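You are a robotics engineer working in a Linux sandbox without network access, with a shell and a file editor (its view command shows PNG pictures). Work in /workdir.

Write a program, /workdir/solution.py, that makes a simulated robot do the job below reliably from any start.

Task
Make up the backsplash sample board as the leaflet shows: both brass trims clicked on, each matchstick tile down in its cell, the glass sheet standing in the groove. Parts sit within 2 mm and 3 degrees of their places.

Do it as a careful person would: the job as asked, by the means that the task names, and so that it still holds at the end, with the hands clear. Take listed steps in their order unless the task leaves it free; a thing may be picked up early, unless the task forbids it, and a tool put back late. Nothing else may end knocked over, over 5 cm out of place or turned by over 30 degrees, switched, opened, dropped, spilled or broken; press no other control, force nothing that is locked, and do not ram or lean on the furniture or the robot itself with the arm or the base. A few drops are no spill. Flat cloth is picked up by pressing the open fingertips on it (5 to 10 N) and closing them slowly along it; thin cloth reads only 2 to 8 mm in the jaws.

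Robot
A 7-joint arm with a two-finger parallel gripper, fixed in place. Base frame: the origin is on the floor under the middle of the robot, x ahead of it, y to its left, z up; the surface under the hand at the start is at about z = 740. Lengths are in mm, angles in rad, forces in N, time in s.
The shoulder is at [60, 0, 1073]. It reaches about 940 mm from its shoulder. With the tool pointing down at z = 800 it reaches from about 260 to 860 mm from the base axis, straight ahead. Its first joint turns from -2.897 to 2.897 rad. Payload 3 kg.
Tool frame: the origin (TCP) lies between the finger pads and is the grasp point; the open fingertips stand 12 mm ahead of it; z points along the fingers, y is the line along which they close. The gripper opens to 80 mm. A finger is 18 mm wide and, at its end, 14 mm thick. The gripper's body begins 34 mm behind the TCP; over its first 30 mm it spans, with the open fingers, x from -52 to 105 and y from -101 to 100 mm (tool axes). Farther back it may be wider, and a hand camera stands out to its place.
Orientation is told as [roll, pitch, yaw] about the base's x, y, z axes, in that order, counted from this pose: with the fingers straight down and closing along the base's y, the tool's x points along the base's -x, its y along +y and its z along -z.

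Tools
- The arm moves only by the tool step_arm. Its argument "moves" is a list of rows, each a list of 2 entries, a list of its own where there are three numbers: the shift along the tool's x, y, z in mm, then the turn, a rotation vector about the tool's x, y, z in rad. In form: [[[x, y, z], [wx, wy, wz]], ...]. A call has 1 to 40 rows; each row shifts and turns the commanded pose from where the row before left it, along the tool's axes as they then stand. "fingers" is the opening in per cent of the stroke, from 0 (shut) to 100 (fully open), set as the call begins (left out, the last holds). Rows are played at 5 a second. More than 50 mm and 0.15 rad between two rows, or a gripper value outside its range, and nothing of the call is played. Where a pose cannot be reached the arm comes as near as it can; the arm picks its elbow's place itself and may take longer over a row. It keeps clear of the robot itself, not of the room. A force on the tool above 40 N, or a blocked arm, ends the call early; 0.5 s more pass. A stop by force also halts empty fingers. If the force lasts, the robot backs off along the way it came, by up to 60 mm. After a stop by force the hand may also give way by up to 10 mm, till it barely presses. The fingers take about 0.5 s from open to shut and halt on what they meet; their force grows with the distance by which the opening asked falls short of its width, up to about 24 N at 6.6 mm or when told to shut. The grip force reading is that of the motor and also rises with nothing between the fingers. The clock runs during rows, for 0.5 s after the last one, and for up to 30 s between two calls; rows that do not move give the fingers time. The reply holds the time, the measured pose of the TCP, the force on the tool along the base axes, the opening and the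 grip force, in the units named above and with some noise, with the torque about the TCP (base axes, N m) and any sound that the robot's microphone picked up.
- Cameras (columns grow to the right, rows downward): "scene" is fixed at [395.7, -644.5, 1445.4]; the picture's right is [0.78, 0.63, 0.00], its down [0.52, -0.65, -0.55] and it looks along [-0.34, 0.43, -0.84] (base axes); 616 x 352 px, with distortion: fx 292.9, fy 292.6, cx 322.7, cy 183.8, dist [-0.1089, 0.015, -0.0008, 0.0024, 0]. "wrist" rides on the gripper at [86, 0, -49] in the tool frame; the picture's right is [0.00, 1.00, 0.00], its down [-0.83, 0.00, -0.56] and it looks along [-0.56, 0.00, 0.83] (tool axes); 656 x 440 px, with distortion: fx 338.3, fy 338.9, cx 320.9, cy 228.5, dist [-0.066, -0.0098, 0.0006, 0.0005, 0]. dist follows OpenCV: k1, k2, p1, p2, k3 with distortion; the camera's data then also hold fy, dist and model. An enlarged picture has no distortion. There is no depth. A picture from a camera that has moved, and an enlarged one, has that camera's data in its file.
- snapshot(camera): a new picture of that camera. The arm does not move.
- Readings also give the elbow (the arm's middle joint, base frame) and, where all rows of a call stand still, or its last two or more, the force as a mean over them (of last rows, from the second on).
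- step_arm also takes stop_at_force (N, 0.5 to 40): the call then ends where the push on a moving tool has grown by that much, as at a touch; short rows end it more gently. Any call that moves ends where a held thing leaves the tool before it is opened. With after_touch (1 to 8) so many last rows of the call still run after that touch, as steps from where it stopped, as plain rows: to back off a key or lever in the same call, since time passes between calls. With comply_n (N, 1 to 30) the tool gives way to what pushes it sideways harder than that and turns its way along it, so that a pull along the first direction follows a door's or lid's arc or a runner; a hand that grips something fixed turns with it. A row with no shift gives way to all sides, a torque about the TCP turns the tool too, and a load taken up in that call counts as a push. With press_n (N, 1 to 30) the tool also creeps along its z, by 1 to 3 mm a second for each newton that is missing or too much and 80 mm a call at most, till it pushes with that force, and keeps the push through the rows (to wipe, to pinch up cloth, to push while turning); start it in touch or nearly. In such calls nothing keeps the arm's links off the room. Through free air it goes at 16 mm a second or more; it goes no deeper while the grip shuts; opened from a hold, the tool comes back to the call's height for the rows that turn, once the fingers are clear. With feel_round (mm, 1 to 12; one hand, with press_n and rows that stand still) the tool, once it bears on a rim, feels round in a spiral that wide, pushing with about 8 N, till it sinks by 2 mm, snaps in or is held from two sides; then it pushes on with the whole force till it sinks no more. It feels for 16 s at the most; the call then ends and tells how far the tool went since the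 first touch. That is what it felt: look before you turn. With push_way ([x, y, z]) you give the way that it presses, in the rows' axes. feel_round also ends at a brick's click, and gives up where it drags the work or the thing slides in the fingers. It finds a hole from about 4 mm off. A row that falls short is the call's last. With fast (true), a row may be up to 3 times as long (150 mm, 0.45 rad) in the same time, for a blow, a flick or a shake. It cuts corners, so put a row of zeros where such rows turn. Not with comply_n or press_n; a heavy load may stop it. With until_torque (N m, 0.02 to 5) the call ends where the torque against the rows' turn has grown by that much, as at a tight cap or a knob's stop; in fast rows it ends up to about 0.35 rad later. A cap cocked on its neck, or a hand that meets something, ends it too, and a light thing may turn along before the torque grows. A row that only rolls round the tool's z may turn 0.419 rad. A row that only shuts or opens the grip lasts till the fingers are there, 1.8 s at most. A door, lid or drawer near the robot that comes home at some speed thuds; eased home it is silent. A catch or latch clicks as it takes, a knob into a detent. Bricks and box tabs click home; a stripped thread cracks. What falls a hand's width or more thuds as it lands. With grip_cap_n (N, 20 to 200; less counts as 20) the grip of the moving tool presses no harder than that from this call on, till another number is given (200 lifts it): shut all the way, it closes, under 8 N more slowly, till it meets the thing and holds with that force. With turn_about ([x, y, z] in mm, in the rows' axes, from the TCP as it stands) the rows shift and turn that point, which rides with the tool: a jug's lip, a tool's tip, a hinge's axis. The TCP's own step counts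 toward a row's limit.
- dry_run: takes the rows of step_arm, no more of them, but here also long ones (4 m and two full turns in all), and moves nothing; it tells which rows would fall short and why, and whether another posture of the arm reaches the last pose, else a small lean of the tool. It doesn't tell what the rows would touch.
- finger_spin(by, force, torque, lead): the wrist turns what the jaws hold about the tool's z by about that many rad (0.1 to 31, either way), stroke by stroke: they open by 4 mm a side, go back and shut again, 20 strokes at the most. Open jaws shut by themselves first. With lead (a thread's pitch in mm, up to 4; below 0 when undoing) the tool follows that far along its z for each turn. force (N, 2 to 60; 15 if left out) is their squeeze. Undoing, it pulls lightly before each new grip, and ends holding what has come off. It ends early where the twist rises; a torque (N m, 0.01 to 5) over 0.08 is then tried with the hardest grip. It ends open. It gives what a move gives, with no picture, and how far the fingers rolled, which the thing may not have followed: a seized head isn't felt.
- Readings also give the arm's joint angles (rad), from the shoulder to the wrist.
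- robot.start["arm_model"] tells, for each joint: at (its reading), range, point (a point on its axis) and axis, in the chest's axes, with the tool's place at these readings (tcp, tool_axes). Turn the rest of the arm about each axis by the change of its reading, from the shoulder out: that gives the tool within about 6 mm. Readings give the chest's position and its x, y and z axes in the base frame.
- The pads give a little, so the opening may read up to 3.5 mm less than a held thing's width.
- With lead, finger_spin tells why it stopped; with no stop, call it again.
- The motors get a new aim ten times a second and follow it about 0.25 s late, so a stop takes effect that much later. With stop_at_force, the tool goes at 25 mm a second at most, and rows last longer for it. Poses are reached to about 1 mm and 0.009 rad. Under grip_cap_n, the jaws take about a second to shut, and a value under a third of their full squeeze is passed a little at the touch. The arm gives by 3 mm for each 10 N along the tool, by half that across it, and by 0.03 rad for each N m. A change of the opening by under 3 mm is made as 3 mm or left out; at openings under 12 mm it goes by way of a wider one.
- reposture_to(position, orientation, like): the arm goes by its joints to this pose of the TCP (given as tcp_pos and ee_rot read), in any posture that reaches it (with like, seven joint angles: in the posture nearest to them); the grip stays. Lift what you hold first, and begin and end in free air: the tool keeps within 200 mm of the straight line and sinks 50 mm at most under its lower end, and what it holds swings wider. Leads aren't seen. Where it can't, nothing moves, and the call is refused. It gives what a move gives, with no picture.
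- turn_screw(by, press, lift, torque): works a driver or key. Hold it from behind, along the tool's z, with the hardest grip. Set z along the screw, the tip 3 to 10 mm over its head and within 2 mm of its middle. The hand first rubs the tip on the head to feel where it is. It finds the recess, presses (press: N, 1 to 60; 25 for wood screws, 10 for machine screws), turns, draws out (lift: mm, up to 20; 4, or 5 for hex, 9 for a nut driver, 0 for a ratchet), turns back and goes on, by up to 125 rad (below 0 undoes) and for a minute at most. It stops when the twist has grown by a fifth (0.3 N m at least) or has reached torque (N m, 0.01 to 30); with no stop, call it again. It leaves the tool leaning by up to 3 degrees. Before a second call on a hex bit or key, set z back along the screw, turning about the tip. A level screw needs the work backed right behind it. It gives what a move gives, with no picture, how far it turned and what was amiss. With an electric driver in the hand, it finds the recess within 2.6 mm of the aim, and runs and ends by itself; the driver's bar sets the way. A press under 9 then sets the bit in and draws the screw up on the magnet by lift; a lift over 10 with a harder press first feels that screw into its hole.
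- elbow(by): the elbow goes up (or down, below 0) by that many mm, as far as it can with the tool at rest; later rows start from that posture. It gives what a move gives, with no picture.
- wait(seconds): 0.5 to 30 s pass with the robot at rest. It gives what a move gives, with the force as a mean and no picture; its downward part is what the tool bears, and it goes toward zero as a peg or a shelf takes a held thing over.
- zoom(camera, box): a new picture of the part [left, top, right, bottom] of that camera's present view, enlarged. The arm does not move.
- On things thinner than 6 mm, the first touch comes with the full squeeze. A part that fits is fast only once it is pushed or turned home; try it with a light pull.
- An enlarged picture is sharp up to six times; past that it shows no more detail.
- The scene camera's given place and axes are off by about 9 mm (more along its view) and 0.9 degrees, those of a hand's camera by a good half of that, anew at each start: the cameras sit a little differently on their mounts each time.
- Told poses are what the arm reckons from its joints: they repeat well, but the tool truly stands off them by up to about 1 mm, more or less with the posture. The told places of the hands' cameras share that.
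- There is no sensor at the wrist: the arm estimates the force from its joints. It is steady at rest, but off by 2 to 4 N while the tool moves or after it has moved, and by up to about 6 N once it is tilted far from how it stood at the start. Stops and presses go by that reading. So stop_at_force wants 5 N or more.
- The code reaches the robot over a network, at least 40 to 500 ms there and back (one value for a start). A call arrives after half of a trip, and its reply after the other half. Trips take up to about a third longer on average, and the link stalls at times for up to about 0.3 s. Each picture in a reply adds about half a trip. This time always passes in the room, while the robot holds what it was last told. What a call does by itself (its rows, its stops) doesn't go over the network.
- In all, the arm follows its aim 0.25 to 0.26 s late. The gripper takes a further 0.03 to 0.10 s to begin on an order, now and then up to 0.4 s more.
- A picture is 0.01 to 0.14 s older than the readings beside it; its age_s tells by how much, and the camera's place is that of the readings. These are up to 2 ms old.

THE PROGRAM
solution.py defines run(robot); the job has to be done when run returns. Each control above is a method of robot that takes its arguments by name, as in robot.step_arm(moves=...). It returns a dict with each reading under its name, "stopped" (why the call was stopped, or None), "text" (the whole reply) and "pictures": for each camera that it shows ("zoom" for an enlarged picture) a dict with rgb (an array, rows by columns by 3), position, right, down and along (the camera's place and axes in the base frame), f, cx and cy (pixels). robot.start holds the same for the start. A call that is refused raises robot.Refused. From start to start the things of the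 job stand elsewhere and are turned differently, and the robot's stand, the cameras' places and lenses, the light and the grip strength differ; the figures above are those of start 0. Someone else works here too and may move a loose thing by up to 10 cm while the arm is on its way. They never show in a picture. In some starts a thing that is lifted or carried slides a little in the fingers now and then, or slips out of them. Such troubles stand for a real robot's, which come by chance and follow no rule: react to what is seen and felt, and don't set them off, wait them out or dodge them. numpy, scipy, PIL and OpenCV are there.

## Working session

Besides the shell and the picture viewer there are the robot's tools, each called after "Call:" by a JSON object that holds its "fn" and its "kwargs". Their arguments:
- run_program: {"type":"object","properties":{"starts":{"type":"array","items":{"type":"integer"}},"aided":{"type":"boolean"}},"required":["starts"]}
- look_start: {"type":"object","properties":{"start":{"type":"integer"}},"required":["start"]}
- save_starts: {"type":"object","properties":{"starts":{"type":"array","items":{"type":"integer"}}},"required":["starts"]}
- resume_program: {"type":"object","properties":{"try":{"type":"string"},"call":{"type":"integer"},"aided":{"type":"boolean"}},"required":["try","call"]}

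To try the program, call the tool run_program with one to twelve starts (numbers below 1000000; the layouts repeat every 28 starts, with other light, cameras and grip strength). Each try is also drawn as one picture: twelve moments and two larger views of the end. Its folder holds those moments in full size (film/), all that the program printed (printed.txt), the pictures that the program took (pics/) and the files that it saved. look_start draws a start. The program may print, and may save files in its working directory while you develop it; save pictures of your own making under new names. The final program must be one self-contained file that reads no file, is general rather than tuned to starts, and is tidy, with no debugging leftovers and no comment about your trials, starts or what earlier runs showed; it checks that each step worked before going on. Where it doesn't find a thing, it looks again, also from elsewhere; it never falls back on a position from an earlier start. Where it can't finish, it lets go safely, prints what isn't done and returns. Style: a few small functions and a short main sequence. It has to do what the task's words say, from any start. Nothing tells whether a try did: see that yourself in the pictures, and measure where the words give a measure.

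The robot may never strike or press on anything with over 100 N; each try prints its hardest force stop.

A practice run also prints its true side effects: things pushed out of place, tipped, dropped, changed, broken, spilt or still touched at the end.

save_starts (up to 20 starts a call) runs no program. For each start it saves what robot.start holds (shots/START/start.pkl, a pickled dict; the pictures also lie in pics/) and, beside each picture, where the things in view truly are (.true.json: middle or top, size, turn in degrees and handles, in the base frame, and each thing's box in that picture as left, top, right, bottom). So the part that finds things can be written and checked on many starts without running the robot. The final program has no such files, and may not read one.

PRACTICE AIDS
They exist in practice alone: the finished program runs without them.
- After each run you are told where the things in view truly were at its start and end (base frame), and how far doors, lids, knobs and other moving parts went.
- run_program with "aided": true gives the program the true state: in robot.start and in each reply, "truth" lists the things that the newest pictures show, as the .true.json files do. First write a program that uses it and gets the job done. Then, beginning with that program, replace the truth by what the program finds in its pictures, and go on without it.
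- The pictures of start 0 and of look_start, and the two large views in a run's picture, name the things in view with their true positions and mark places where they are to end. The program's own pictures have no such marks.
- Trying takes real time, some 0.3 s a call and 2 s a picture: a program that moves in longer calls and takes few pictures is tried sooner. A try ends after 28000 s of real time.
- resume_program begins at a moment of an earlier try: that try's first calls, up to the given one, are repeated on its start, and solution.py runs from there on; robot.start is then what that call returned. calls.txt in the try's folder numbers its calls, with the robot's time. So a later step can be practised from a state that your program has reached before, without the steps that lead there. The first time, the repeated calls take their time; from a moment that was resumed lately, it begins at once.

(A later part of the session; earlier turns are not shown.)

```bash
cd /workdir; cut -c1-220 runs/017_start0/log.txt
```

```text
turned 6.2 [0.321, 0.188, -0.51, 2.354, 0.157, 0.632, -3.11] [196.0, 3.0, 1369.9] [560.7, -99.6, 899.7]
elbow 7.5 [0.321, 0.188, -0.51, 2.354, 0.157, 0.632, -3.108] [196.0, 3.0, 1369.9] [560.7, -99.6, 899.7]
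157, 0.632, -3.108]
elbow: [196.0, 3.0, 1369.9]
out of reach, approached as far as the arm can: row 1
chest position: [0.1, 0.1, 1072.9]
chest axes: [[1.0, 0.0, 0.0], [0.0, 1.0, 0.0], [0.0, 0.0, 1.0]]
back 13.9 [0.763, 0.279, -0.942, 2.351, 0.374, 0.654, -0.468] [202.8, 44.0, 1363.0] [560.1, -99.6, 899.8]
elbow 15.4 [0.574, 0.223, -0.757, 2.358, 0.258, 0.634, -0.386] [198.8, 22.2, 1368.0] [560.4, -99.3, 899.7]
0 up True 5.9 [0.4, 0.8, -1.8] []
0 over True 5.9 [1.1, 0.3, -2.1] []
0 back True 5.9 [0.2, 0.0, -2.6] []
  view 0 t 32.8 call 14
1 up True 5.9 [0.0, -0.3, -2.7] []
1 over True 5.9 [0.6, -0.7, -1.7] []
1 back True 5.9 [2.0, -0.8, -1.3] []
  view 1 t 57.5 call 27
2 up True 5.9 [-0.1, -0.5, -2.2] []
2 over True 5.9 [0.0, -0.8, -1.0] []
2 back True 5.9 [1.2, -0.6, -2.2] []
3 up True 5.9 [0.5, 0.3, -1.8] []
3 over True 5.9 [0.4, -0.4, -1.6] []
3 back True 5.9 [0.5, 0.5, -1.7] []
4 up True 5.9 [0.2, -0.3, -1.7] []
4 over True 5.9 [-0.6, -0.8, -1.5] []
4 back True 5.9 [0.1, 0.0, -2.7] []
5 up True 5.9 [0.4, 0.3, -1.9] []
5 over True 5.9 [0.6, -0.2, -0.9] []
5 back True 5.9 [-0.5, -0.4, -0.7] []
6 up True 5.9 [0.4, 0.4, -2.3] []
6 over True 5.9 [0.1, -0.3, -1.3] []
6 back True 5.9 [0.7, -0.1, -2.3] []
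7 up True 5.9 [0.7, -0.1, -1.6] []
7 over True 5.9 [-0.1, -1.0, -0.9] []
7 back True 5.9 [0.8, 0.8, -1.1] []
0 tile True [ -1.2  -0.4 -11.7] 0 [400.0, 50.0, 798.0]
1 tile True [ -1.7   0.5 -13.4] 0 [399.0, 51.0, 796.0]
2 tile True [ -1.4  -0.3 -12.2] 0 [399.0, 50.0, 798.0]
3 tile True [ -1.3   0.1 -11.8] 0 [399.0, 50.0, 798.0]
4 tile True [ -1.3   0.2 -11. ] 0 [399.0, 50.0, 799.0]
5 tile True [ -1.4   0.7 -12.1] 1 [398.0, 51.0, 798.0]
6 tile True [ -0.7   0.6 -11.3] 0 [399.0, 51.0, 799.0]
7 tile True [ -0.4   0.6 -11.9] 1 [399.0, 51.0, 798.0]
8 tile True [ -0.8  -0.1 -12.1] 0 [399.0, 51.0, 798.0]
9 tile True [ -1.2   0.  -12.2] 0 [399.0, 50.0, 798.0]
```

```bash
cd /workdir && ls && wc -l src/*.py && cat src/a_core.py
```

```text
dev
pics
runs
shots
solution.py
src
start0
v
  454 src/a_core.py
   68 src/b_look.py
  132 src/c_see.py
  138 src/d_bench.py
  117 src/e_plan.py
  248 src/f_act.py
 1157 total
"""Make up the backsplash sample board: two brass trims, sixteen tiles and a glass sheet.

Lengths are in mm. A pose is a 4 x 4 matrix. The hand's frame has its origin at the TCP, z up
along the fingers, y along their stroke and the camera on its -x side. The board's frame has its
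origin in the middle of the cells' floor, x toward the groove and z up. A part's frame has its
origin in the part's middle, x along its length and z up.
"""
import itertools
from dataclasses import dataclass, replace

import cv2
import numpy as np
from scipy import ndimage
from scipy.optimize import least_squares
from scipy.spatial.transform import Rotation

# The leaflet's rows in its order, from the groove forward; each from left to right, with the
# tiles' lengths in cell units.
ROWS = (
    (("teal", 3), ("white", 2), ("blue", 3)),
    (("white", 4), ("grey", 4)),
    (("blue", 2), ("teal", 3), ("white", 3)),
    (("grey", 3), ("white", 3), ("teal", 2)),
    (("teal", 4), ("blue", 4)),
    (("white", 2), ("grey", 4), ("blue", 2)),
)

# The kit.
CELL_UNIT, ROW_PITCH, JOINT = 26.0, 19.0, 4.0
RIB_PROFILE = np.array([[1.6, 0.0], [1.6, 2.1], [0.0, 5.4]])
CELL_FLOOR = 21.0
TILE_WIDTH, TILE_HEIGHT, ROUNDING = 15.0, 10.0, 0.9
TRIM_SIZE, TRIM_Y, TRIM_TOP = (114.5, 13.8, 12.0), 114.4, 11.6
GLASS_SIZE, GROOVE_X, RACK_FLOOR, RACK_SIZE = (200.0, 6.0, 90.0), 82.8, 8.0, (228.0, 58.0, 26.0)
LEAFLET_SLOPE = 1.8

# The robot.
SURFACE_Z = 740.0
SHOULDER = np.array([60.0, 0.0, 1073.0])
WRIST_HEIGHT, WRIST_OFFSET, NEAREST, FARTHEST = 207.0, 88.0, 215.0, 715.0
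TOOL_AXES = np.diag([-1.0, 1.0, -1.0])
TIP, PAD_FRONT, STROKE, RELEASE = 12.4, 8.8, 80.0, 6.0
CAMERA_MOUNT = np.array([[0, 0.8270, 0.5622, -85.9], [1, 0, 0, 0.1], [0, 0.5622, -0.8270, 49.35], [0, 0, 0, 1]])
WHOLE_PICTURE = (0, 0, 656, 440)


class Trouble(Exception):
    """A step could not be done."""


# ---------------------------------------------------------------- poses

def pose(x=0.0, y=0.0, z=0.0, yaw=0.0, pitch=0.0, roll=0.0):
    m = np.eye(4)
    m[:3, 3] = x, y, z
    if yaw or pitch or roll:
        m[:3, :3] = Rotation.from_euler("xyz", [roll, pitch, yaw]).as_matrix()
    return m


def twist(v):
    """The pose of a shift v[:3] and a rotation vector v[3:6]."""
    m = pose(*v[:3])
    m[:3, :3] = Rotation.from_rotvec(v[3:6]).as_matrix()
    return m


def untwist(m):
    return np.r_[m[:3, 3], Rotation.from_matrix(m[:3, :3]).as_rotvec()]


def apply(m, points):
    return np.asarray(points, float) @ m[:3, :3].T + m[:3, 3]


def between(a, b):
    """Pose b as seen from pose a."""
    return np.linalg.solve(a, b)


def gap(a, b):
    """How far two poses are apart, a turn counted at a lever of 50 mm."""
    return np.linalg.norm(untwist(between(a, b)) * [1, 1, 1, 50, 50, 50])


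def raised(m, height):
    return pose(z=height) @ m


def wrap(angle, middle=0.0, period=2 * np.pi):
    return (angle - middle + period / 2) % period - period / 2 + middle


def yaw_of(m):
    return np.arctan2(m[1, 0] - m[0, 1], m[0, 0] + m[1, 1])


def polar(m):
    """Distance and bearing of a pose from the shoulder's axis."""
    x, y = m[:2, 3] - SHOULDER[:2]
    return np.hypot(x, y), np.arctan2(y, x)


def at_polar(distance, bearing, z, yaw=0.0):
    return pose(SHOULDER[0], yaw=bearing) @ pose(distance, 0, z, yaw)


def wrist_turn(hand):
    """The hand's yaw against its bearing, on the branch that the last joint covers."""
    return wrap(yaw_of(hand) - polar(hand)[1], 0.7)


def wrist_place(hand):
    """The middle of the arm's wrist, which stands off the hand's axis toward the shoulder."""
    up = hand[:3, 2]
    flange = hand[:3, 3] + WRIST_HEIGHT * up
    inward = SHOULDER - flange - up * (up @ (SHOULDER - flange))
    return flange + WRIST_OFFSET * inward / np.linalg.norm(inward)


def reachable(hand, spare=0.0):
    stretch = np.linalg.norm(wrist_place(hand) - SHOULDER)
    return NEAREST + spare < stretch < FARTHEST - spare and -1.9 < wrist_turn(hand) < 3.3


# ---------------------------------------------------------------- the arm

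class Arm:
    """Keeps the commanded pose of the hand and turns goals into rows."""

    def __init__(self, robot):
        self.robot, self.reading, self.offset, self.snaps = robot, robot.start, np.zeros(3), 0
        self.aim = self.measured

    @property
    def measured(self):
        roll, pitch, yaw = self.reading["ee_rot"]
        return pose(*self.reading["tcp_pos"] + self.offset, yaw, pitch, roll)

    @property
    def width(self):
        return self.reading["width"]

    def agree_with(self, hand):
        """Count positions from here on as the camera does, which tells this pose for the hand."""
        shift = hand[:3, 3] - self.measured[:3, 3]
        self.offset, self.aim = self.offset + shift, pose(*shift) @ self.aim

    def rows(self, path):
        steps = [untwist(between(a, b)).reshape(2, 3) @ TOOL_AXES for a, b in zip([self.aim] + path, path)]
        return np.round(steps, 6).tolist()

    def can_follow(self, path):
        path = path[::-1][::len(path) // 40 + 1][::-1]
        try:
            return "every row is in reach" in self.robot.dry_run(moves=self.rows(path))["text"]
        except self.robot.Refused:
            return False

    def follow(self, path, settle=0, **options):
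        """Run through the poses; False if the arm was stopped or fell short on the way."""
        path = path + path[-1:] * settle
        for first in range(0, len(path), 40):
            leg = path[first:first + 40]
            self.reading = self.robot.step_arm(moves=self.rows(leg), **options)
            self.snaps += "snap" in str(self.reading.get("heard"))
            if self.reading["stopped"] or gap(leg[-1], self.measured) > 12:
                poses = [m for a, b in zip([self.aim] + leg, leg) for m in line(a, b, 0.25)]
                nearest = min(poses, key=lambda m: gap(m, self.measured))
                self.aim = nearest if gap(nearest, self.measured) < 2.5 else self.measured
                return False
            self.aim = leg[-1]
        return True

    def move(self, goal, step=20.0, **options):
        return self.follow(line(self.aim, goal, step), **options)

    def travel(self, path, **options):
        """Follow a path through free air."""
        if not self.follow(path, settle=1, **options):
            raise Trouble("the arm did not get where it was sent")
        self.aim = self.aim @ twist(0.3 * untwist(between(self.aim, self.measured)))

    def fingers(self, width):
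        self.follow([self.aim], fingers=opening(width))


def opening(width):
    return 100 * min(width, STROKE) / STROKE


def arc(a, b, height):
    """Poses that rise from a to the height, swing round the base and come down on b."""
    start, end = (raised(m, max(0.0, height - m[2, 3])) for m in (a, b))
    return line(a, start, 20) + [start] + swing(start, end) + [end] + line(end, b, 20)


def line(a, b, step):
    change = untwist(between(a, b))
    count = int(np.ceil(max(np.linalg.norm(change[:3]) / step, np.linalg.norm(change[3:]) / 0.13, 1e-9)))
    return [a @ twist(change * k / count) for k in range(1, count + 1)]


def swing(a, b, fineness=1):
    """Poses from a to b along an arc round the base, the wrist turning the way its range allows."""
    def split(m):
        upright = at_polar(*polar(m), m[2, 3], wrist_turn(m))
        return np.r_[polar(m), m[2, 3], wrist_turn(m), untwist(between(upright, m))[3:]]

    start, change = split(a), split(b) - split(a)
    length = np.linalg.norm(change[:3] * [1, max(polar(a)[0], polar(b)[0]), 1])
    turn = np.linalg.norm(np.r_[change[1] + change[3], change[4:]])
    count = int(np.ceil(max(length / 40, turn / 0.13, 1e-9))) * fineness
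    values = [start + change * k / count for k in range(1, count + 1)]
    return [at_polar(*v[:4]) @ twist(np.r_[0, 0, 0, v[4:]]) for v in values]


# ---------------------------------------------------------------- pictures and edge fitting

class View:
    """An enlarged picture of the wrist camera. The correction is that of the camera's mount
    (six values) and focal length (one)."""

    def __init__(self, picture, correction, width=STROKE):
        self.picture, self.correction, self.width = picture, correction, width
        self.rgb = picture["rgb"].astype(np.float32)
        self.told = np.eye(4)
        self.told[:3] = np.column_stack([picture[k] for k in ("right", "down", "along", "position")])
        self.hand = self.told @ np.linalg.inv(CAMERA_MOUNT)

    @property
    def camera(self):
        return self.told @ twist(self.correction)

    def project(self, points):
        seen = apply(np.linalg.inv(self.camera), points)
        focal = self.picture["f"] * (1 + self.correction[6])
        return focal * seen[..., :2] / np.maximum(seen[..., 2:], 1.0) + [self.picture["cx"], self.picture["cy"]]

    def sample(self, pixels):
        """Colours at the pixels, nan outside the picture."""
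        grid = np.clip(pixels, -9, 9999).reshape(len(pixels), -1, 2).astype(np.float32)
        colours = cv2.remap(self.rgb, grid, None, cv2.INTER_LINEAR, borderValue=(np.nan,) * 3)
        return colours.reshape(pixels.shape[:-1] + (3,))

    def behind_fingers(self, points):
        """Which points the fingers or the palm may hide."""
        eye = between(self.hand, self.camera)[:3, 3]
        rays = apply(np.linalg.inv(self.hand), points) - eye
        hit = eye + rays * (-PAD_FRONT - eye[0]) / np.maximum(rays[..., :1], 1e-6)
        rise, side = hit[..., 2] + TIP, np.abs(hit[..., 1]) - self.width / 2
        return (rise > 0) & (side > -0.2 * self.width / 2) & (side < 16 + np.maximum(rise - 17, 0)) | (rise > 31)

    def plan(self, plane, xs, ys):
        """The picture laid flat on a plane: rows along xs, columns along ys, nan where unseen."""
        points = apply(plane, np.stack(np.meshgrid(xs, ys, [0.0], indexing="ij"), -1)[:, :, 0])
        colours = self.sample(self.project(points))
        colours[self.behind_fingers(points)] = np.nan
        return colours


def edge(start, end, count, contrast=0):
    """Samples on an edge: place, direction, and 1 if it is brighter on its right, 0 if unknown."""
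    start, end = np.asarray(start, float), np.asarray(end, float)
    direction = (end - start) / np.linalg.norm(end - start)
    return np.c_[np.linspace(start, end, count), np.tile(np.r_[direction, contrast], (count, 1))]


def box_edges(size, eye, rounding, creases):
    """The outline of a box with rounded corners as it shows from the eye, with or without its creases."""
    half, found = np.asarray(size) / 2, []
    for axis, signs in itertools.product(range(3), itertools.product((1, -1), repeat=2)):
        corner, way = np.insert(signs, axis, 0), np.eye(3)[axis]
        faces = np.sum(corner * eye > half)
        if faces == 1 or faces == 2 and creases:
            core = corner * (half - rounding)
            out = np.cross(way, eye - core) if faces == 1 else corner
            middle = core + rounding * out * np.sign(out @ corner) / np.linalg.norm(out)
            reach = way * (half[axis] - min(2.5, half[axis] / 2))
            found.append(edge(middle - reach, middle + reach, 12 if half[axis] > 15 else 2 if axis == 2 else 8))
    return np.vstack(found)


class EdgeScan:
    """The picture's contrast across each sample of a model's edges."""

    def __init__(self, view, edges, at, reach):
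        self.view, self.at = view, at
        points = apply(at, edges[:, :3])
        pixels = view.project(points)
        along = view.project(apply(at, edges[:, :3] + edges[:, 3:6])) - pixels
        along /= np.linalg.norm(along, axis=1, keepdims=True) + 1e-9
        normals = along[:, ::-1] * [-1, 1]
        scales = view.picture["f"] / np.linalg.norm(points - view.camera[:3, 3], axis=1)
        self.steps = np.arange(-reach, reach + 0.01, 0.1)
        across = pixels[:, None] + self.steps[:, None] * (scales[:, None] * normals)[:, None]
        strips = np.mean([view.sample(across + k * along[:, None]) for k in (-2, -1, 0, 1, 2)], axis=0)
        blur = max(2.0, 9.0 / np.median(scales))
        slopes = ndimage.gaussian_filter1d(np.sqrt(strips), blur, axis=1, order=1) * blur * 2.5
        signed = np.maximum(edges[:, 6:] * slopes.sum(2) / np.sqrt(3), 0)
        contrast = np.where(edges[:, 6:] == 0, np.linalg.norm(slopes, axis=2), signed)
        keep = np.isfinite(contrast[:, len(self.steps) // 2])
        self.contrast, self.points = np.nan_to_num(contrast[keep]), edges[keep, :3]
        self.pixels, self.normals = pixels[keep], (normals / scales[:, None])[keep]

    def shifts(self, at):
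        """How far each sample moves across its edge, in mm, with the model at another pose."""
        return np.sum((self.view.project(apply(at, self.points)) - self.pixels) * self.normals, axis=1)

    def gradient(self, motions):
        return np.column_stack([self.shifts(self.at @ twist(m)) for m in motions])

    def search(self, motions, reach):
        """The pose, of a grid of them along three motions, with most contrast under its edges."""
        values = np.linspace(-reach, reach, 21)
        grid = np.array(list(itertools.product(values, repeat=3)))
        strength = ndimage.gaussian_filter1d(self.contrast / (self.contrast + 2.0), max(1.0, reach / 2), axis=1)
        index = np.rint((grid @ self.gradient(motions).T - self.steps[0]) * 10).astype(int)
        scores = strength[np.arange(len(strength)), np.clip(index, 0, len(self.steps) - 1)].sum(1)
        return self.at @ twist(grid[np.argmax(scores)] @ motions)

    def peaks(self, window):
        """For each sample, where the nearest clear edge lies and whether there is one."""
        c = self.contrast
        tops = np.zeros_like(c)
        tops[:, 1:-1] = c[:, 1:-1] * ((c[:, 1:-1] > c[:, :-2]) & (c[:, 1:-1] >= c[:, 2:]))
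        tops *= (tops > 0.35) * (np.abs(self.steps) <= window) / (1 + (self.steps / window * 2) ** 2)
        return self.steps[np.argmax(tops, axis=1)], tops.max(1) > 0


def motions(names, lever):
    """Unit motions by name (x, y, z, and roll, pitch, yaw as r, p, w): 1 mm at the lever's end."""
    return np.diag([1, 1, 1] + [1 / lever] * 3)[["xyzrpw".index(n) for n in names]]


def align(view, outline, at, lever, reach=0.0, search="xyw", refine="xyw", windows=(1.2, 0.7)):
    """Fit a model to the picture. outline(eye) gives its edges. Returns the pose and the share of
    the edges that the picture bears out."""
    def scan(span):
        return EdgeScan(view, outline(between(at, view.camera)[:3, 3]), at, span)

    if len(scan(1.0).points) < 12:
        return at, 0.0
    while reach >= 2.0:
        at = scan(2.2 * reach).search(motions(search, lever), reach)
        reach /= 3
    for window in windows:
        edges, free = scan(window + 2.0), motions(refine, lever)
        offsets, found = edges.peaks(window)
        gradient = edges.gradient(free)[found]
        fit = least_squares(lambda v: np.r_[gradient @ v - offsets[found], 0.15 * v], np.zeros(len(free)),
                            loss="cauchy", f_scale=window / 4)
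        at = at @ twist(fit.x @ free)
    return at, support(view, outline, at)


def support(view, outline, at, tolerance=0.6):
    edges = EdgeScan(view, outline(between(at, view.camera)[:3, 3]), at, 3.0)
    return edges.peaks(tolerance)[1].mean() if len(edges.points) >= 12 else 0.0


# ---------------------------------------------------------------- the board and the camera

def cells():
    """Colour, middle (x, y) and length of each tile's cell, in the leaflet's order."""
    for index, row in enumerate(ROWS):
        left = 4 * CELL_UNIT
        for colour, units in row:
            length = units * CELL_UNIT
            yield colour, np.array([(2.5 - index) * ROW_PITCH, left - length / 2]), length
            left -= length


def cell_edges(eye, middle, length):
    """The outline of an empty cell's dark floor between its white ribs."""
    found = []
    for out in np.array([[1, 0], [0, 1], [-1, 0], [0, -1]]):
        way = np.array([-out[1], out[0]])
        half = np.array([ROW_PITCH, length]) / 2
        distances = np.abs(out) @ half - RIB_PROFILE[:, 0]
        eye_out = (eye[:2] - middle) @ out
        inmost = np.argmin((distances - eye_out) / (eye[2] - RIB_PROFILE[:, 1]))
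        centre, z = middle + out * distances[inmost], RIB_PROFILE[inmost, 1]
        reach = np.abs(way) @ half - 7.5
        found.append(edge([*(centre - way * reach), z], [*(centre + way * reach), z], 4 if out[1] else 6, 1))
    return np.vstack(found)


def grid_edges(eye):
    return np.vstack([cell_edges(eye, middle, length) for _, middle, length in cells()])


def log_colours(colours):
    """Log brightness, blueness and greenness."""
    r, g, b = np.moveaxis(np.log(colours + 8.0), -1, 0)
    return np.stack([(r + g + b) / 3, b - r, g - 0.7 * r - 0.3 * b], axis=-1)


def rectangles(mask, xs, ys):
    """Pose, length, width and filled share of the rectangle round each patch of a plan's mask."""
    step = xs[1] - xs[0]
    for contour in cv2.findContours(mask.astype(np.uint8), cv2.RETR_EXTERNAL, cv2.CHAIN_APPROX_NONE)[0]:
        (x, y), (a, b), angle = cv2.minAreaRect(contour[:, :, ::-1].copy())
        yaw = wrap(np.radians(angle + 90 * (b > a)), 0, np.pi)
        filled = cv2.contourArea(contour) / max(a * b, 1)
        yield pose(xs[0] + x * step, ys[0] + y * step, 0, yaw), (max(a, b) + 1) * step, (min(a, b) + 1) * step, filled


def spot_board(view):
    """Rough poses for the board: patches of its grid's size that lack the colour of wood."""
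    xs, ys = np.arange(100.0, 1000, 2), np.arange(-800.0, 800, 2)
    blueness = log_colours(view.plan(pose(z=SURFACE_Z + CELL_FLOOR), xs, ys))[..., 1]
    for level in (-0.4, -0.3, -0.5, -0.2, -0.6):
        mask = cv2.morphologyEx((blueness > level).astype(np.uint8), cv2.MORPH_OPEN, np.ones((11, 11)))
        for at, length, width, filled in rectangles(mask, xs, ys):
            if 195 < length < 250 and 102 < width < 135 and filled > 0.8:
                yield pose(*at[:2, 3], SURFACE_Z + CELL_FLOOR, wrap(yaw_of(at) + np.pi / 2, polar(at)[1], np.pi))


def facing(target, distance, pitch=0.0):
    """The hand's pose that puts the target in the middle of the picture, the hand turned like it."""
    hand = target @ pose(pitch=pitch)
    return hand @ pose(*-apply(CAMERA_MOUNT, [0, 0, distance]))


def fit_board(view, guess):
    """The board's pose in one view, and the share of its grid that the view bears out."""
    best = guess, 0.0
    for across, along in itertools.product((0, -ROW_PITCH, ROW_PITCH), (0, -14, 14)):
        if best[1] < 0.85:
            fit = align(view, grid_edges, guess @ pose(across, along), 100, 9, refine="xyzrpw",
                        windows=(8, 6, 4, 2, 1.2, 0.7))
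            best = max(best, fit, key=lambda f: f[1])
    return best


def solve_camera(views, boards):
    """Set the camera's correction to what agrees best with all views, and give the board's pose."""
    scans = [EdgeScan(v, grid_edges(between(b, v.camera)[:3, 3]), b, 3.0) for v, b in zip(views, boards)]
    peaks = [scan.peaks(0.8) for scan in scans]
    level = pose(*boards[0][:2, 3], SURFACE_Z + CELL_FLOOR, yaw_of(boards[0]))

    def board_at(values):
        return level @ pose(values[7], values[8], 0, 0.01 * values[9])

    def misfit(values):
        views[0].correction[:] = values[:7] * [1, 1, 1, 0.003, 0.003, 0.003, 0.002]
        errors = [(scan.shifts(board_at(values)) - offsets)[found] for scan, (offsets, found) in zip(scans, peaks)]
        return np.concatenate(errors + [0.05 * values[:6], 0.5 * values[6:7]])

    values = least_squares(misfit, np.zeros(10), loss="soft_l1", f_scale=0.3).x
    if np.median(np.abs(misfit(values))) > 0.4:
        raise Trouble("the views of the board do not agree")
    return board_at(values)
```

```bash
cd /workdir && cat src/b_look.py src/c_see.py
```

```text
class Camera:
    """The wrist camera: takes views and knows how its true mount differs from the told one."""

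    def __init__(self, arm):
        self.arm, self.correction = arm, np.zeros(7)

    def look(self, points=None):
        """A picture of the whole field, or of the part of it that holds the points."""
        box = WHOLE_PICTURE
        if points is not None:
            whole = View(self.arm.robot.start["pictures"]["wrist"], self.correction)
            whole.told = self.arm.measured @ CAMERA_MOUNT
            pixels = whole.project(points)
            low = np.clip(pixels.min(0), 0, np.subtract(box[2:], 110))
            box = np.r_[low, np.clip(pixels.max(0), low + 110, box[2:])].round().tolist()
        picture = self.arm.robot.zoom(camera="wrist", box=list(box))["pictures"]["zoom"]
        view = View(picture, self.correction, self.arm.width)
        self.arm.agree_with(view.hand)
        return view


def corners(at, size):
    return apply(at, np.array(list(itertools.product((-0.5, 0.5), repeat=3))) * size)


def overlook(distance, bearing, yaw=np.pi, height=430.0):
    """The hand's pose for a picture of the table from above."""
    hand = at_polar(distance, bearing, SURFACE_Z + height, yaw) @ pose(pitch=0.5)
    return hand @ pose(*-CAMERA_MOUNT[:3, 3])


def find_board(arm, camera):
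    """Look over the table till the board's grid shows."""
    for distance, bearing in itertools.product((500, 380), (0.0, -0.7, 0.7)):
        arm.travel(arc(arm.aim, overlook(distance, bearing, 0.0), SURFACE_Z + 250), fingers=100)
        for guess in spot_board(camera.look()):
            arm.travel(arc(arm.aim, facing(guess, 260), 0))
            board, share = fit_board(camera.look(corners(guess, (190, 280, 0))), guess)
            if share > 0.75:
                return pose(*board[:2, 3], guess[2, 3], yaw_of(board))
    raise Trouble("the board was not found")


def calibrate(arm, camera):
    """Find the board and, from views of it all round, the camera's true mount."""
    board = find_board(arm, camera)
    views, boards = [], []
    for distance, yaw in ((220, 0.0), (220, -1.3), (360, -1.2), (360, 1.57), (220, 1.57), (240, 2.8)):
        arm.travel(arc(arm.aim, facing(board @ pose(yaw=yaw), distance), 0))
        view = camera.look(corners(board, (160, 250, 0)))
        fitted, share = fit_board(view, board)
        LOG("cal", share, fitted[:3, 3])
        if share > 0.75:
            views.append(view)
            boards.append(fitted)
    if len(views) < 4:
        raise Trouble("the board did not show clearly")
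    return solve_camera(views, boards)


def survey(arm, camera, board):
    """Views from above that cover the table round the board."""
    stations = [(480, turn) for turn in (-0.75, 0.0, 0.75)] + [(720, turn) for turn in (0.66, 0.22, -0.22, -0.66)]
    for distance, turn in stations:
        arm.travel(arc(arm.aim, overlook(distance, polar(board)[1] + turn), SURFACE_Z + 320), fingers=100)
        yield camera.look()


# ---------------------------------------------------------------- finding the parts

@dataclass(eq=False)
class Part:
    """A tile (by its colour), a trim or the glass, and where it is or has to go."""
    kind: str
    size: tuple
    at: np.ndarray
    share: float = 0.0

    def outline(self, eye):
        edges = box_edges(self.size, eye, 0.0 if self.kind == "glass" else ROUNDING, self.kind in ("glass", "brass"))
        return edges[edges[:, 2] > -20]

    def like(self, other):
        return self.kind == other.kind and self.size[0] == other.size[0]

    def fitted(self, view, reach, search="xyw", refine="xyw"):
        """The part as the view shows it, within reach of where it was."""
        return Part(self.kind, self.size, *align(view, self.outline, self.at, self.size[0] / 2, reach, search, refine))

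    @property
    def clear(self):
        return self.share > (0.35 if self.kind == "brass" else 0.55)


def tile_size(units):
    return units * CELL_UNIT - JOINT, TILE_WIDTH, TILE_HEIGHT


def top_points(size, inset):
    """A grid of points on a box's top."""
    xs, ys = (np.linspace(inset - s / 2, s / 2 - inset, n) for s, n in zip(size, (12, 3)))
    return np.stack(np.meshgrid(xs, ys, [size[2] / 2], indexing="ij"), -1).reshape(-1, 3)


def side_points(size, eye, distance):
    """Points beside each of a box's four sides that it does not hide from the eye."""
    half, sides = np.asarray(size) / 2, []
    for out in np.array([[1, 0, 0], [-1, 0, 0], [0, 1, 0], [0, -1, 0]]):
        middle = out * (half + distance) + [0, 0, -half[2] if out @ eye > np.abs(out) @ half else half[2]]
        reach = 0.7 * half * np.cross(out, [0, 0, 1])
        sides.append(np.linspace(middle - reach, middle + reach, 9))
    return np.array(sides)


def stand_out(colours, step):
    """How each point of a plan differs in log colour from its surroundings."""
    features = log_colours(cv2.GaussianBlur(colours, (0, 0), 1.0))
    features -= np.nanmedian(features[::8, ::8], axis=(0, 1))
    gains = np.array([40, 150, 400])
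    coded = np.clip(np.nan_to_num(features) * gains + 128, 0, 255).astype(np.uint8)
    return features - (cv2.medianBlur(coded, int(35 / step) * 2 + 1) - 128.0) / gains


def kind_of(colour, wood):
    """What a thing is, by its log colour and that of the wood round it."""
    bright, blue, green = colour - wood
    if green > 0.35:
        return "teal"
    if blue + colour[1] > 1.1:
        return "blue"
    if blue > 0.25:
        return "white" if bright + colour[0] > 5.32 else "grey"
    return "brass" if green > 0.03 else None


def colour_at(view, points):
    """The median log colour over the last axis of points; nan if any of them is out of sight."""
    colours = log_colours(view.sample(view.project(points)))
    colours[view.behind_fingers(points)] = np.nan
    return np.median(colours, axis=-2)


def identify(view, part):
    """What a box that was fitted to the view is; None unless it stands out on all four sides."""
    eye = between(part.at, view.camera)[:3, 3]
    top = colour_at(view, apply(part.at, top_points(part.size, 3.0)))
    sides = colour_at(view, apply(part.at, side_points(part.size, eye, 5.0)))
    contrasts = np.linalg.norm((top - sides) * [0.2, 1, 3], axis=1)
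    if contrasts.min() > max(0.15, 0.4 * np.median(contrasts)):
        return kind_of(top, np.median(sides, axis=0))


def confirm(view, part):
    """The part, if the view shows it about where it was."""
    seen = part.fitted(view, 6.0)
    return seen if seen.clear and identify(view, seen) == part.kind else None


def spot_parts(view):
    """The tiles and trims that lie on the table in a view from above."""
    eye = view.camera[:3, 3]
    step = (eye[2] - SURFACE_Z) / 340
    xs, ys = (middle + step * np.arange(-360, 360) for middle in eye[:2])
    difference = stand_out(view.plan(pose(z=SURFACE_Z + 6), xs, ys), step)
    guesses, found = [], []
    for channel, level in ((1, 0.3), (1, 0.15), (1, 0.7), (2, 0.35), (2, 0.06), (2, 0.035)):
        mask = (difference[..., channel] > level).astype(np.uint8)
        mask = cv2.morphologyEx(mask, cv2.MORPH_OPEN, cv2.getStructuringElement(cv2.MORPH_ELLIPSE, (5, 5)))
        for at, length, width, filled in rectangles(mask, xs, ys):
            if 38 < length < 135 and 8 < width < 32 and filled > 0.6:
                size = TRIM_SIZE if level < 0.1 else tile_size(int(np.clip(round(length / CELL_UNIT), 2, 4)))
                at = raised(at, SURFACE_Z + size[2] / 2)
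                if abs(length - size[0] - 3) < 16 and not any(g.size == size and gap(g.at, at) < 3 for g in guesses):
                    guesses.append(Part("brass" if size == TRIM_SIZE else "tile", size, at))
    for part in (guess.fitted(view, 4.0) for guess in guesses):
        part.kind = identify(view, part)
        if part.kind and (part.kind == "brass") == (part.size == TRIM_SIZE) and part.clear:
            found.append(part)
    return best_of(found)


def overlap(a, b):
    return np.all(np.abs(between(a.at, b.at)[:2, 3]) < (a.size[0] / 2, 8))


def best_of(parts):
    """Of parts that claim the same place, the one that the pictures bear out best."""
    kept = []
    for part in sorted(parts, key=lambda p: -p.share - p.size[0] / 200):
        if not any(overlap(other, part) for other in kept):
            kept.append(part)
    return kept


def in_sight(view, part):
    """Whether the view looks steeply down on the part's place, with nothing of the hand before it."""
    ray = part.at[:3, 3] - view.camera[:3, 3]
    return np.hypot(*ray[:2]) < -0.4 * ray[2] and np.isfinite(colour_at(view, corners(part.at, np.add(part.size, 20)))).all()
```

```bash
cd /workdir && cat src/d_bench.py src/e_plan.py
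```

```text
# ---------------------------------------------------------------- the table and what is on it

def block(xs, ys, z, step):
    """A level grid of points over a rectangle."""
    axes = [np.linspace(low, high, int(np.ceil((high - low) / step)) + 1) for low, high in (xs, ys)]
    return np.stack(np.meshgrid(*axes, [z]), -1).reshape(-1, 3)


def finger_points(width):
    """Points on the fingers' tips and flanks, with 2 mm to spare."""
    finger = np.vstack([block((-11, 11), (0, 16), -TIP, 4), block((-13, 13), (0, 29), 20, 7)]) + [0, width / 2, 0]
    return np.vstack([finger, finger * [1, -1, 1]])


def body_points(margin):
    """Points on the undersides of the hand's body, its camera and its flange."""
    tiers = ((-27, 27, 100, 34), (27, 52, 40, 45), (-106, -65, 25, 48), (-34, 34, 104, 70), (-110, 52, 40, 72),
             (-85, 85, 60, 103))
    return np.vstack([block((back - margin, front + margin), (-side - margin, side + margin), z - margin, max(12, z / 4))
                      for back, front, side, z in tiers])


BODY, TIGHT_BODY = body_points(7.0), body_points(1.5)
WRIST = np.vstack([block((-40, 40), (-40, 40), -75, 20), block((-75, 75), (-75, 75), -45, 20)])


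def under(part, margin):
    """Points under a part that is carried."""
    x, y, z = np.array(part.size) / 2 + margin
    return apply(part.at, block((-x, x), (-y, y), -z, 5))


def wider_than(mask, count):
    return cv2.morphologyEx(mask.astype(np.uint8), cv2.MORPH_OPEN, np.ones((count, count))) > 0


class Bench:
    """The parts on the table, and a map of how high things stand over it."""
    STEP = 2.0
    XS, YS = np.arange(-500, 560, STEP), np.arange(-800, 800, STEP)

    def __init__(self, board, views):
        self.board, self.ground = board, raised(board, -CELL_FLOOR)
        self.to_map = np.diag([1 / self.STEP] * 2 + [1, 1]) @ np.linalg.inv(self.ground @ pose(self.XS[0], self.YS[0]))
        glass = self.find_glass(views)
        self.walls, self.clutter = self.find_obstacles(views)
        self.fittings = [Part("frame", (174, 258, 20), board @ pose(16, 0, -11)),
                         Part("ribs", (117, 232, 10.8), board),
                         Part("groove", (29.5, 226, 34), board @ pose(GROOVE_X)),
                         Part("rack", RACK_SIZE, pose(*glass.at[:2, 3], SURFACE_Z + 13, yaw_of(glass.at)))]
        self.loose, self.laid = [glass], []
        self.take_stock(views)

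    def plans(self, views, height):
        """The views' log colours on a plane, against those of the wood."""
        colours = np.array([v.plan(raised(self.ground, height), self.XS, self.YS) for v in views])
        features = log_colours(colours)
        features -= np.nanmedian(features[:, 150:330:5, 200:600:5], axis=(0, 1, 2))
        return features, colours

    def find_glass(self, views):
        """The glass, by the strip at the height of its top that is not wood in any view."""
        top = RACK_FLOOR + GLASS_SIZE[2]
        blueness = np.fmin.reduce(self.plans(views, top - 2)[0][..., 1])
        found = []
        for level in (0.2, 0.3, 0.4):
            for at, length, width, filled in rectangles(blueness > level, self.XS, self.YS):
                if 185 < length < 225 and width < 30:
                    glass = Part("glass", GLASS_SIZE, self.ground @ raised(at, top - GLASS_SIZE[2] / 2))
                    found += [glass.fitted(view, 6.0) for view in views]
        if not found:
            raise Trouble("the glass sheet was not found")
        return max(found, key=lambda glass: sum(support(view, glass.outline, glass.at, 1.5) for view in views))

    def find_obstacles(self, views):
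        """Heights of the leaflets, which lean back from their front edges, and a mask of the lesser things."""
        features, colours = self.plans(views, 0)
        features[colours[..., 0] > 245] = 0
        bright, blue, green = np.moveaxis(features, -1, 0)
        odd = (green - 0.3 * blue > 0.1) | (bright < -0.65)
        clutter = (np.fmin.reduce(blue) > 0.22) | (odd.sum(0) > 0.6 * np.isfinite(bright).sum(0))
        clutter[(np.abs(self.XS - 16) < 110)[:, None] & (np.abs(self.YS) < 145)] = False
        clutter = ndimage.binary_fill_holes(ndimage.binary_closing(clutter, iterations=3))
        wide = wider_than(clutter & (self.XS > 120)[:, None], 13)
        large = ndimage.binary_propagation(wider_than(wide, 31), mask=wide)
        large = ndimage.binary_dilation(large, np.ones((1, 17)))
        depth = np.cumsum(np.maximum.accumulate(large, axis=0), axis=0) * self.STEP
        return np.where(depth > 0, np.minimum(LEAFLET_SLOPE * depth + 5, 290), -5.0), wider_than(clutter, 4)

    def outline_mask(self, part, margin):
        mask = np.zeros(self.walls.shape, np.uint8)
        outline = apply(self.to_map, corners(part.at, np.add(part.size, 2 * margin)))[:, 1::-1]
        cv2.fillConvexPoly(mask, cv2.convexHull(np.rint(outline).astype(np.int32)), 1)
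        return mask > 0

    def lookup(self, heights, points):
        """How far the points lie above what the map shows under them."""
        x, y, z = apply(self.to_map, points).T
        return z - heights[np.clip(np.rint(x), 0, len(self.XS) - 1).astype(int),
                           np.clip(np.rint(y), 0, len(self.YS) - 1).astype(int)]

    def heights(self, without=()):
        heights = np.maximum(self.walls, np.where(self.clutter, 18.0, -5.0))
        for part in self.fittings + self.laid + self.loose:
            if part not in without:
                mask = self.outline_mask(part, 4.0 if part.kind == "glass" else 0.0)
                heights[mask] = np.maximum(heights[mask], corners(part.at, part.size)[:, 2].max() - SURFACE_Z)
        return heights

    def take_stock(self, views):
        """Replace what is known of the loose parts by what the views show. Gives the parts seen."""
        small = [part for part in self.loose if part.kind != "glass"]
        known = [confirm(view, part) for view in views for part in small if in_sight(view, part)]
        seen = best_of([part for view in views for part in spot_parts(view)] + [part for part in known if part])
        seen = [part for part in seen if self.lookup(self.walls, part.at[None, :3, 3])[0] > 0
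                and np.any(np.abs(between(self.board, part.at)[:2, 3] - (16, 0)) > (87, 129))]
        for part in seen:
            self.clutter[self.outline_mask(part, 9.0)] = False
        gone = [part for part in small
                if any(in_sight(view, part) for view in views) or any(overlap(other, part) for other in seen)]
        self.loose = seen + [part for part in self.loose if part not in gone]
        return seen

    def headroom(self, heights, hand, points, body=BODY):
        """How far the arm, with these points of the fingers or the load, is above everything."""
        points = np.vstack([apply(hand, np.vstack([body, points])), WRIST + wrist_place(hand)])
        return self.lookup(heights, points).min()

    def route(self, start, goal, points):
        """A path over everything in the way, no higher than it needs to be."""
        heights = self.heights()
        for height in SURFACE_Z + np.array([70, 95, 130, 170, 230]):
            ends = [raised(m, max(0.0, height - m[2, 3])) for m in (start, goal)]
            if all(self.headroom(heights, m, points) > 10 for m in swing(*ends, fineness=3)):
                return arc(start, goal, height)
        return arc(start, goal, SURFACE_Z + 330)


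# ---------------------------------------------------------------- planning

def places(board):
    """The parts as they belong, in the leaflet's order."""
    trims = [Part("brass", TRIM_SIZE, board @ pose(0, y, TRIM_TOP - TRIM_SIZE[2] / 2)) for y in (TRIM_Y, -TRIM_Y)]
    tiles = [Part(colour, tile_size(length / CELL_UNIT), board @ pose(*middle, TILE_HEIGHT / 2, np.pi / 2))
             for colour, middle, length in cells()]
    return trims + tiles + [Part("glass", GLASS_SIZE, board @ pose(GROOVE_X, 0, GLASS_SIZE[2] / 2, np.pi / 2))]


@dataclass
class Grip:
    """The hand's pose in a part's frame, the part's width between the fingers and their opening round it."""
    hand: np.ndarray
    span: float
    gape: float


def grips(part):
    """The ways to hold a part, the best first: by its sides or, if it is short enough, by its ends."""
    length, width, height = part.size
    z = height / 2 + TIP - {"glass": 22.0, "brass": 4.5}.get(part.kind, 5.5)
    shifts = (0,) if part.kind == "glass" else [s for s in (0, -8, 8, -16, 16, -26, 26) if abs(s) < length / 2 - 15]
    found = [Grip(pose(0, 0, z, yaw) @ pose(shift), width, width + play)
             for shift, play, yaw in itertools.product(shifts, (14, 7), (0, np.pi))]
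    if length < STROKE - 4:
        found += [Grip(pose(0, 0, z, yaw), length, min(length + play, STROKE))
                  for play, yaw in itertools.product((14, 6), (np.pi / 2, -np.pi / 2))]
    return found


def set_downs(bench, heights, goal, grip):
    """Poses of the hand that let a part go over its place, the fingertips just above its neighbours.
    A trim may lean on its left edge, so that the hand clears the glass in its rack."""
    hinge = pose(0, goal.size[1] / 2, -goal.size[2] / 2)
    opened = finger_points(grip.span + RELEASE) + [0, 0, 4]
    for lean, turn in itertools.product((0, 0.25, 0.3, 0.36) if goal.kind == "brass" else (0,), (0, np.pi)):
        hand = goal.at @ hinge @ pose(roll=-lean) @ between(hinge, pose(yaw=turn)) @ grip.hand
        fall = max(0.0, 0.6 - bench.lookup(heights, apply(hand, finger_points(grip.span - 4))).min())
        hand = raised(hand, fall)
        if fall < 9.5 and reachable(hand) and bench.headroom(heights, hand, opened, TIGHT_BODY) > 0:
            yield hand


def useful_grips(bench, goal):
    heights = bench.heights()
    return [grip for grip in grips(goal) if any(True for _ in set_downs(bench, heights, goal, grip))]


def free_grips(bench, heights, part, choices, spare=0.0):
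    """Those of the grips for which there is room and reach where the part lies."""
    for grip in choices:
        hand = part.at @ grip.hand
        if reachable(hand, spare) and bench.headroom(heights, hand, finger_points(grip.gape)) > 0:
            yield grip


def layovers(bench, part, grip, choices):
    """Poses of the hand that lay the part on a clear spot, where one of the chosen grips is free."""
    heights = bench.heights([part])
    spots = [at_polar(distance, polar(bench.board)[1] + turn, part.at[2, 3], yaw) for distance, turn, yaw
             in itertools.product(range(360, 680, 30), np.arange(-0.7, 0.8, 0.07), np.arange(4) * np.pi / 2)]
    for spot in sorted(spots, key=lambda m: np.linalg.norm((m - part.at)[:2, 3])):
        moved = replace(part, at=spot)
        if (bench.lookup(heights, under(moved, 14.0) + [0, 0, 14]).min() > 0
                and all(any(free_grips(bench, heights, moved, some, 20.0)) for some in ([grip], choices[:2]))):
            yield raised(spot @ grip.hand, 0.5)


def touches(part):
    """Poses that set an edge or a corner of the shut fingertips on the part's top, the plainest first."""
    length, _, height = part.size
    spots = list(itertools.product((0, 8 - length / 2, length / 2 - 8), (0, -3, 3)))
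    yaws = np.r_[yaw_of(part.at) + np.arange(4) * np.pi / 2, polar(part.at)[1] + np.arange(8, -5, -1) * np.pi / 8]
    tilts = (0.35, -0.35, 0.18, -0.18, 0.55, -0.55, 0.7, 0.8)
    for roll, (x, y), tilt, yaw in itertools.product((0, 0.22, -0.22), spots, tilts, yaws):
        yield pose(*apply(part.at, [x, y, height / 2]), yaw, tilt, roll) @ pose(-9 * np.sign(tilt), 13 * np.sign(roll), TIP)


def slides(bench, part, in_the_way):
    """Shifts of the part over the table, the shortest first, after which it can be gripped."""
    choices = [grip for grip in grips(part) if grip.gape > grip.span + 10 and abs(grip.hand[0, 3]) < 20]
    heights, lanes = bench.heights([part]), bench.heights([p for p in bench.loose if p not in in_the_way])
    footprint = under(part, 1.5)
    turns = np.r_[yaw_of(part.at), yaw_of(bench.board)][:, None] + np.arange(24) * np.pi / 12
    ways = [np.array([np.cos(turn), np.sin(turn), 0]) for turn in turns.ravel()]
    streak = np.zeros(len(ways))
    for length in np.arange(8.0, 330, 8):
        for index, way in enumerate(ways):
            if streak[index] >= 0:
                moved = replace(part, at=pose(*way * length) @ part.at)
                if bench.lookup(lanes, footprint + way * length).min() < 0:
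                    streak[index] = -1
                else:
                    streak[index] = (streak[index] + 1) * any(free_grips(bench, heights, moved, choices, 15.0))
                if streak[index] in (3, 6):
                    yield way * length


def drags(bench, part):
    """Pairs of a touch and a shift that bring the part to where it can be gripped. Other loose
    parts are pushed aside only if there is no way round them."""
    heights, tips = bench.heights([part]), finger_points(0) + [0, 0, 5]

    def free(hand):
        return reachable(hand) and bench.headroom(heights, hand, tips) > 0

    hands = [hand for hand in touches(part) if free(hand)]
    hands = hands[:60] + hands[60::len(hands) // 150 + 1]
    for in_the_way in ([p for p in bench.loose if p is not part], [p for p in bench.loose if p.kind == "glass"]):
        for shift in slides(bench, part, in_the_way):
            steps = np.linspace(1, 0, int(np.linalg.norm(shift) / 12) + 2)
            for hand in hands:
                if all(free(pose(*shift * step) @ hand) for step in steps):
                    yield hand, shift
```

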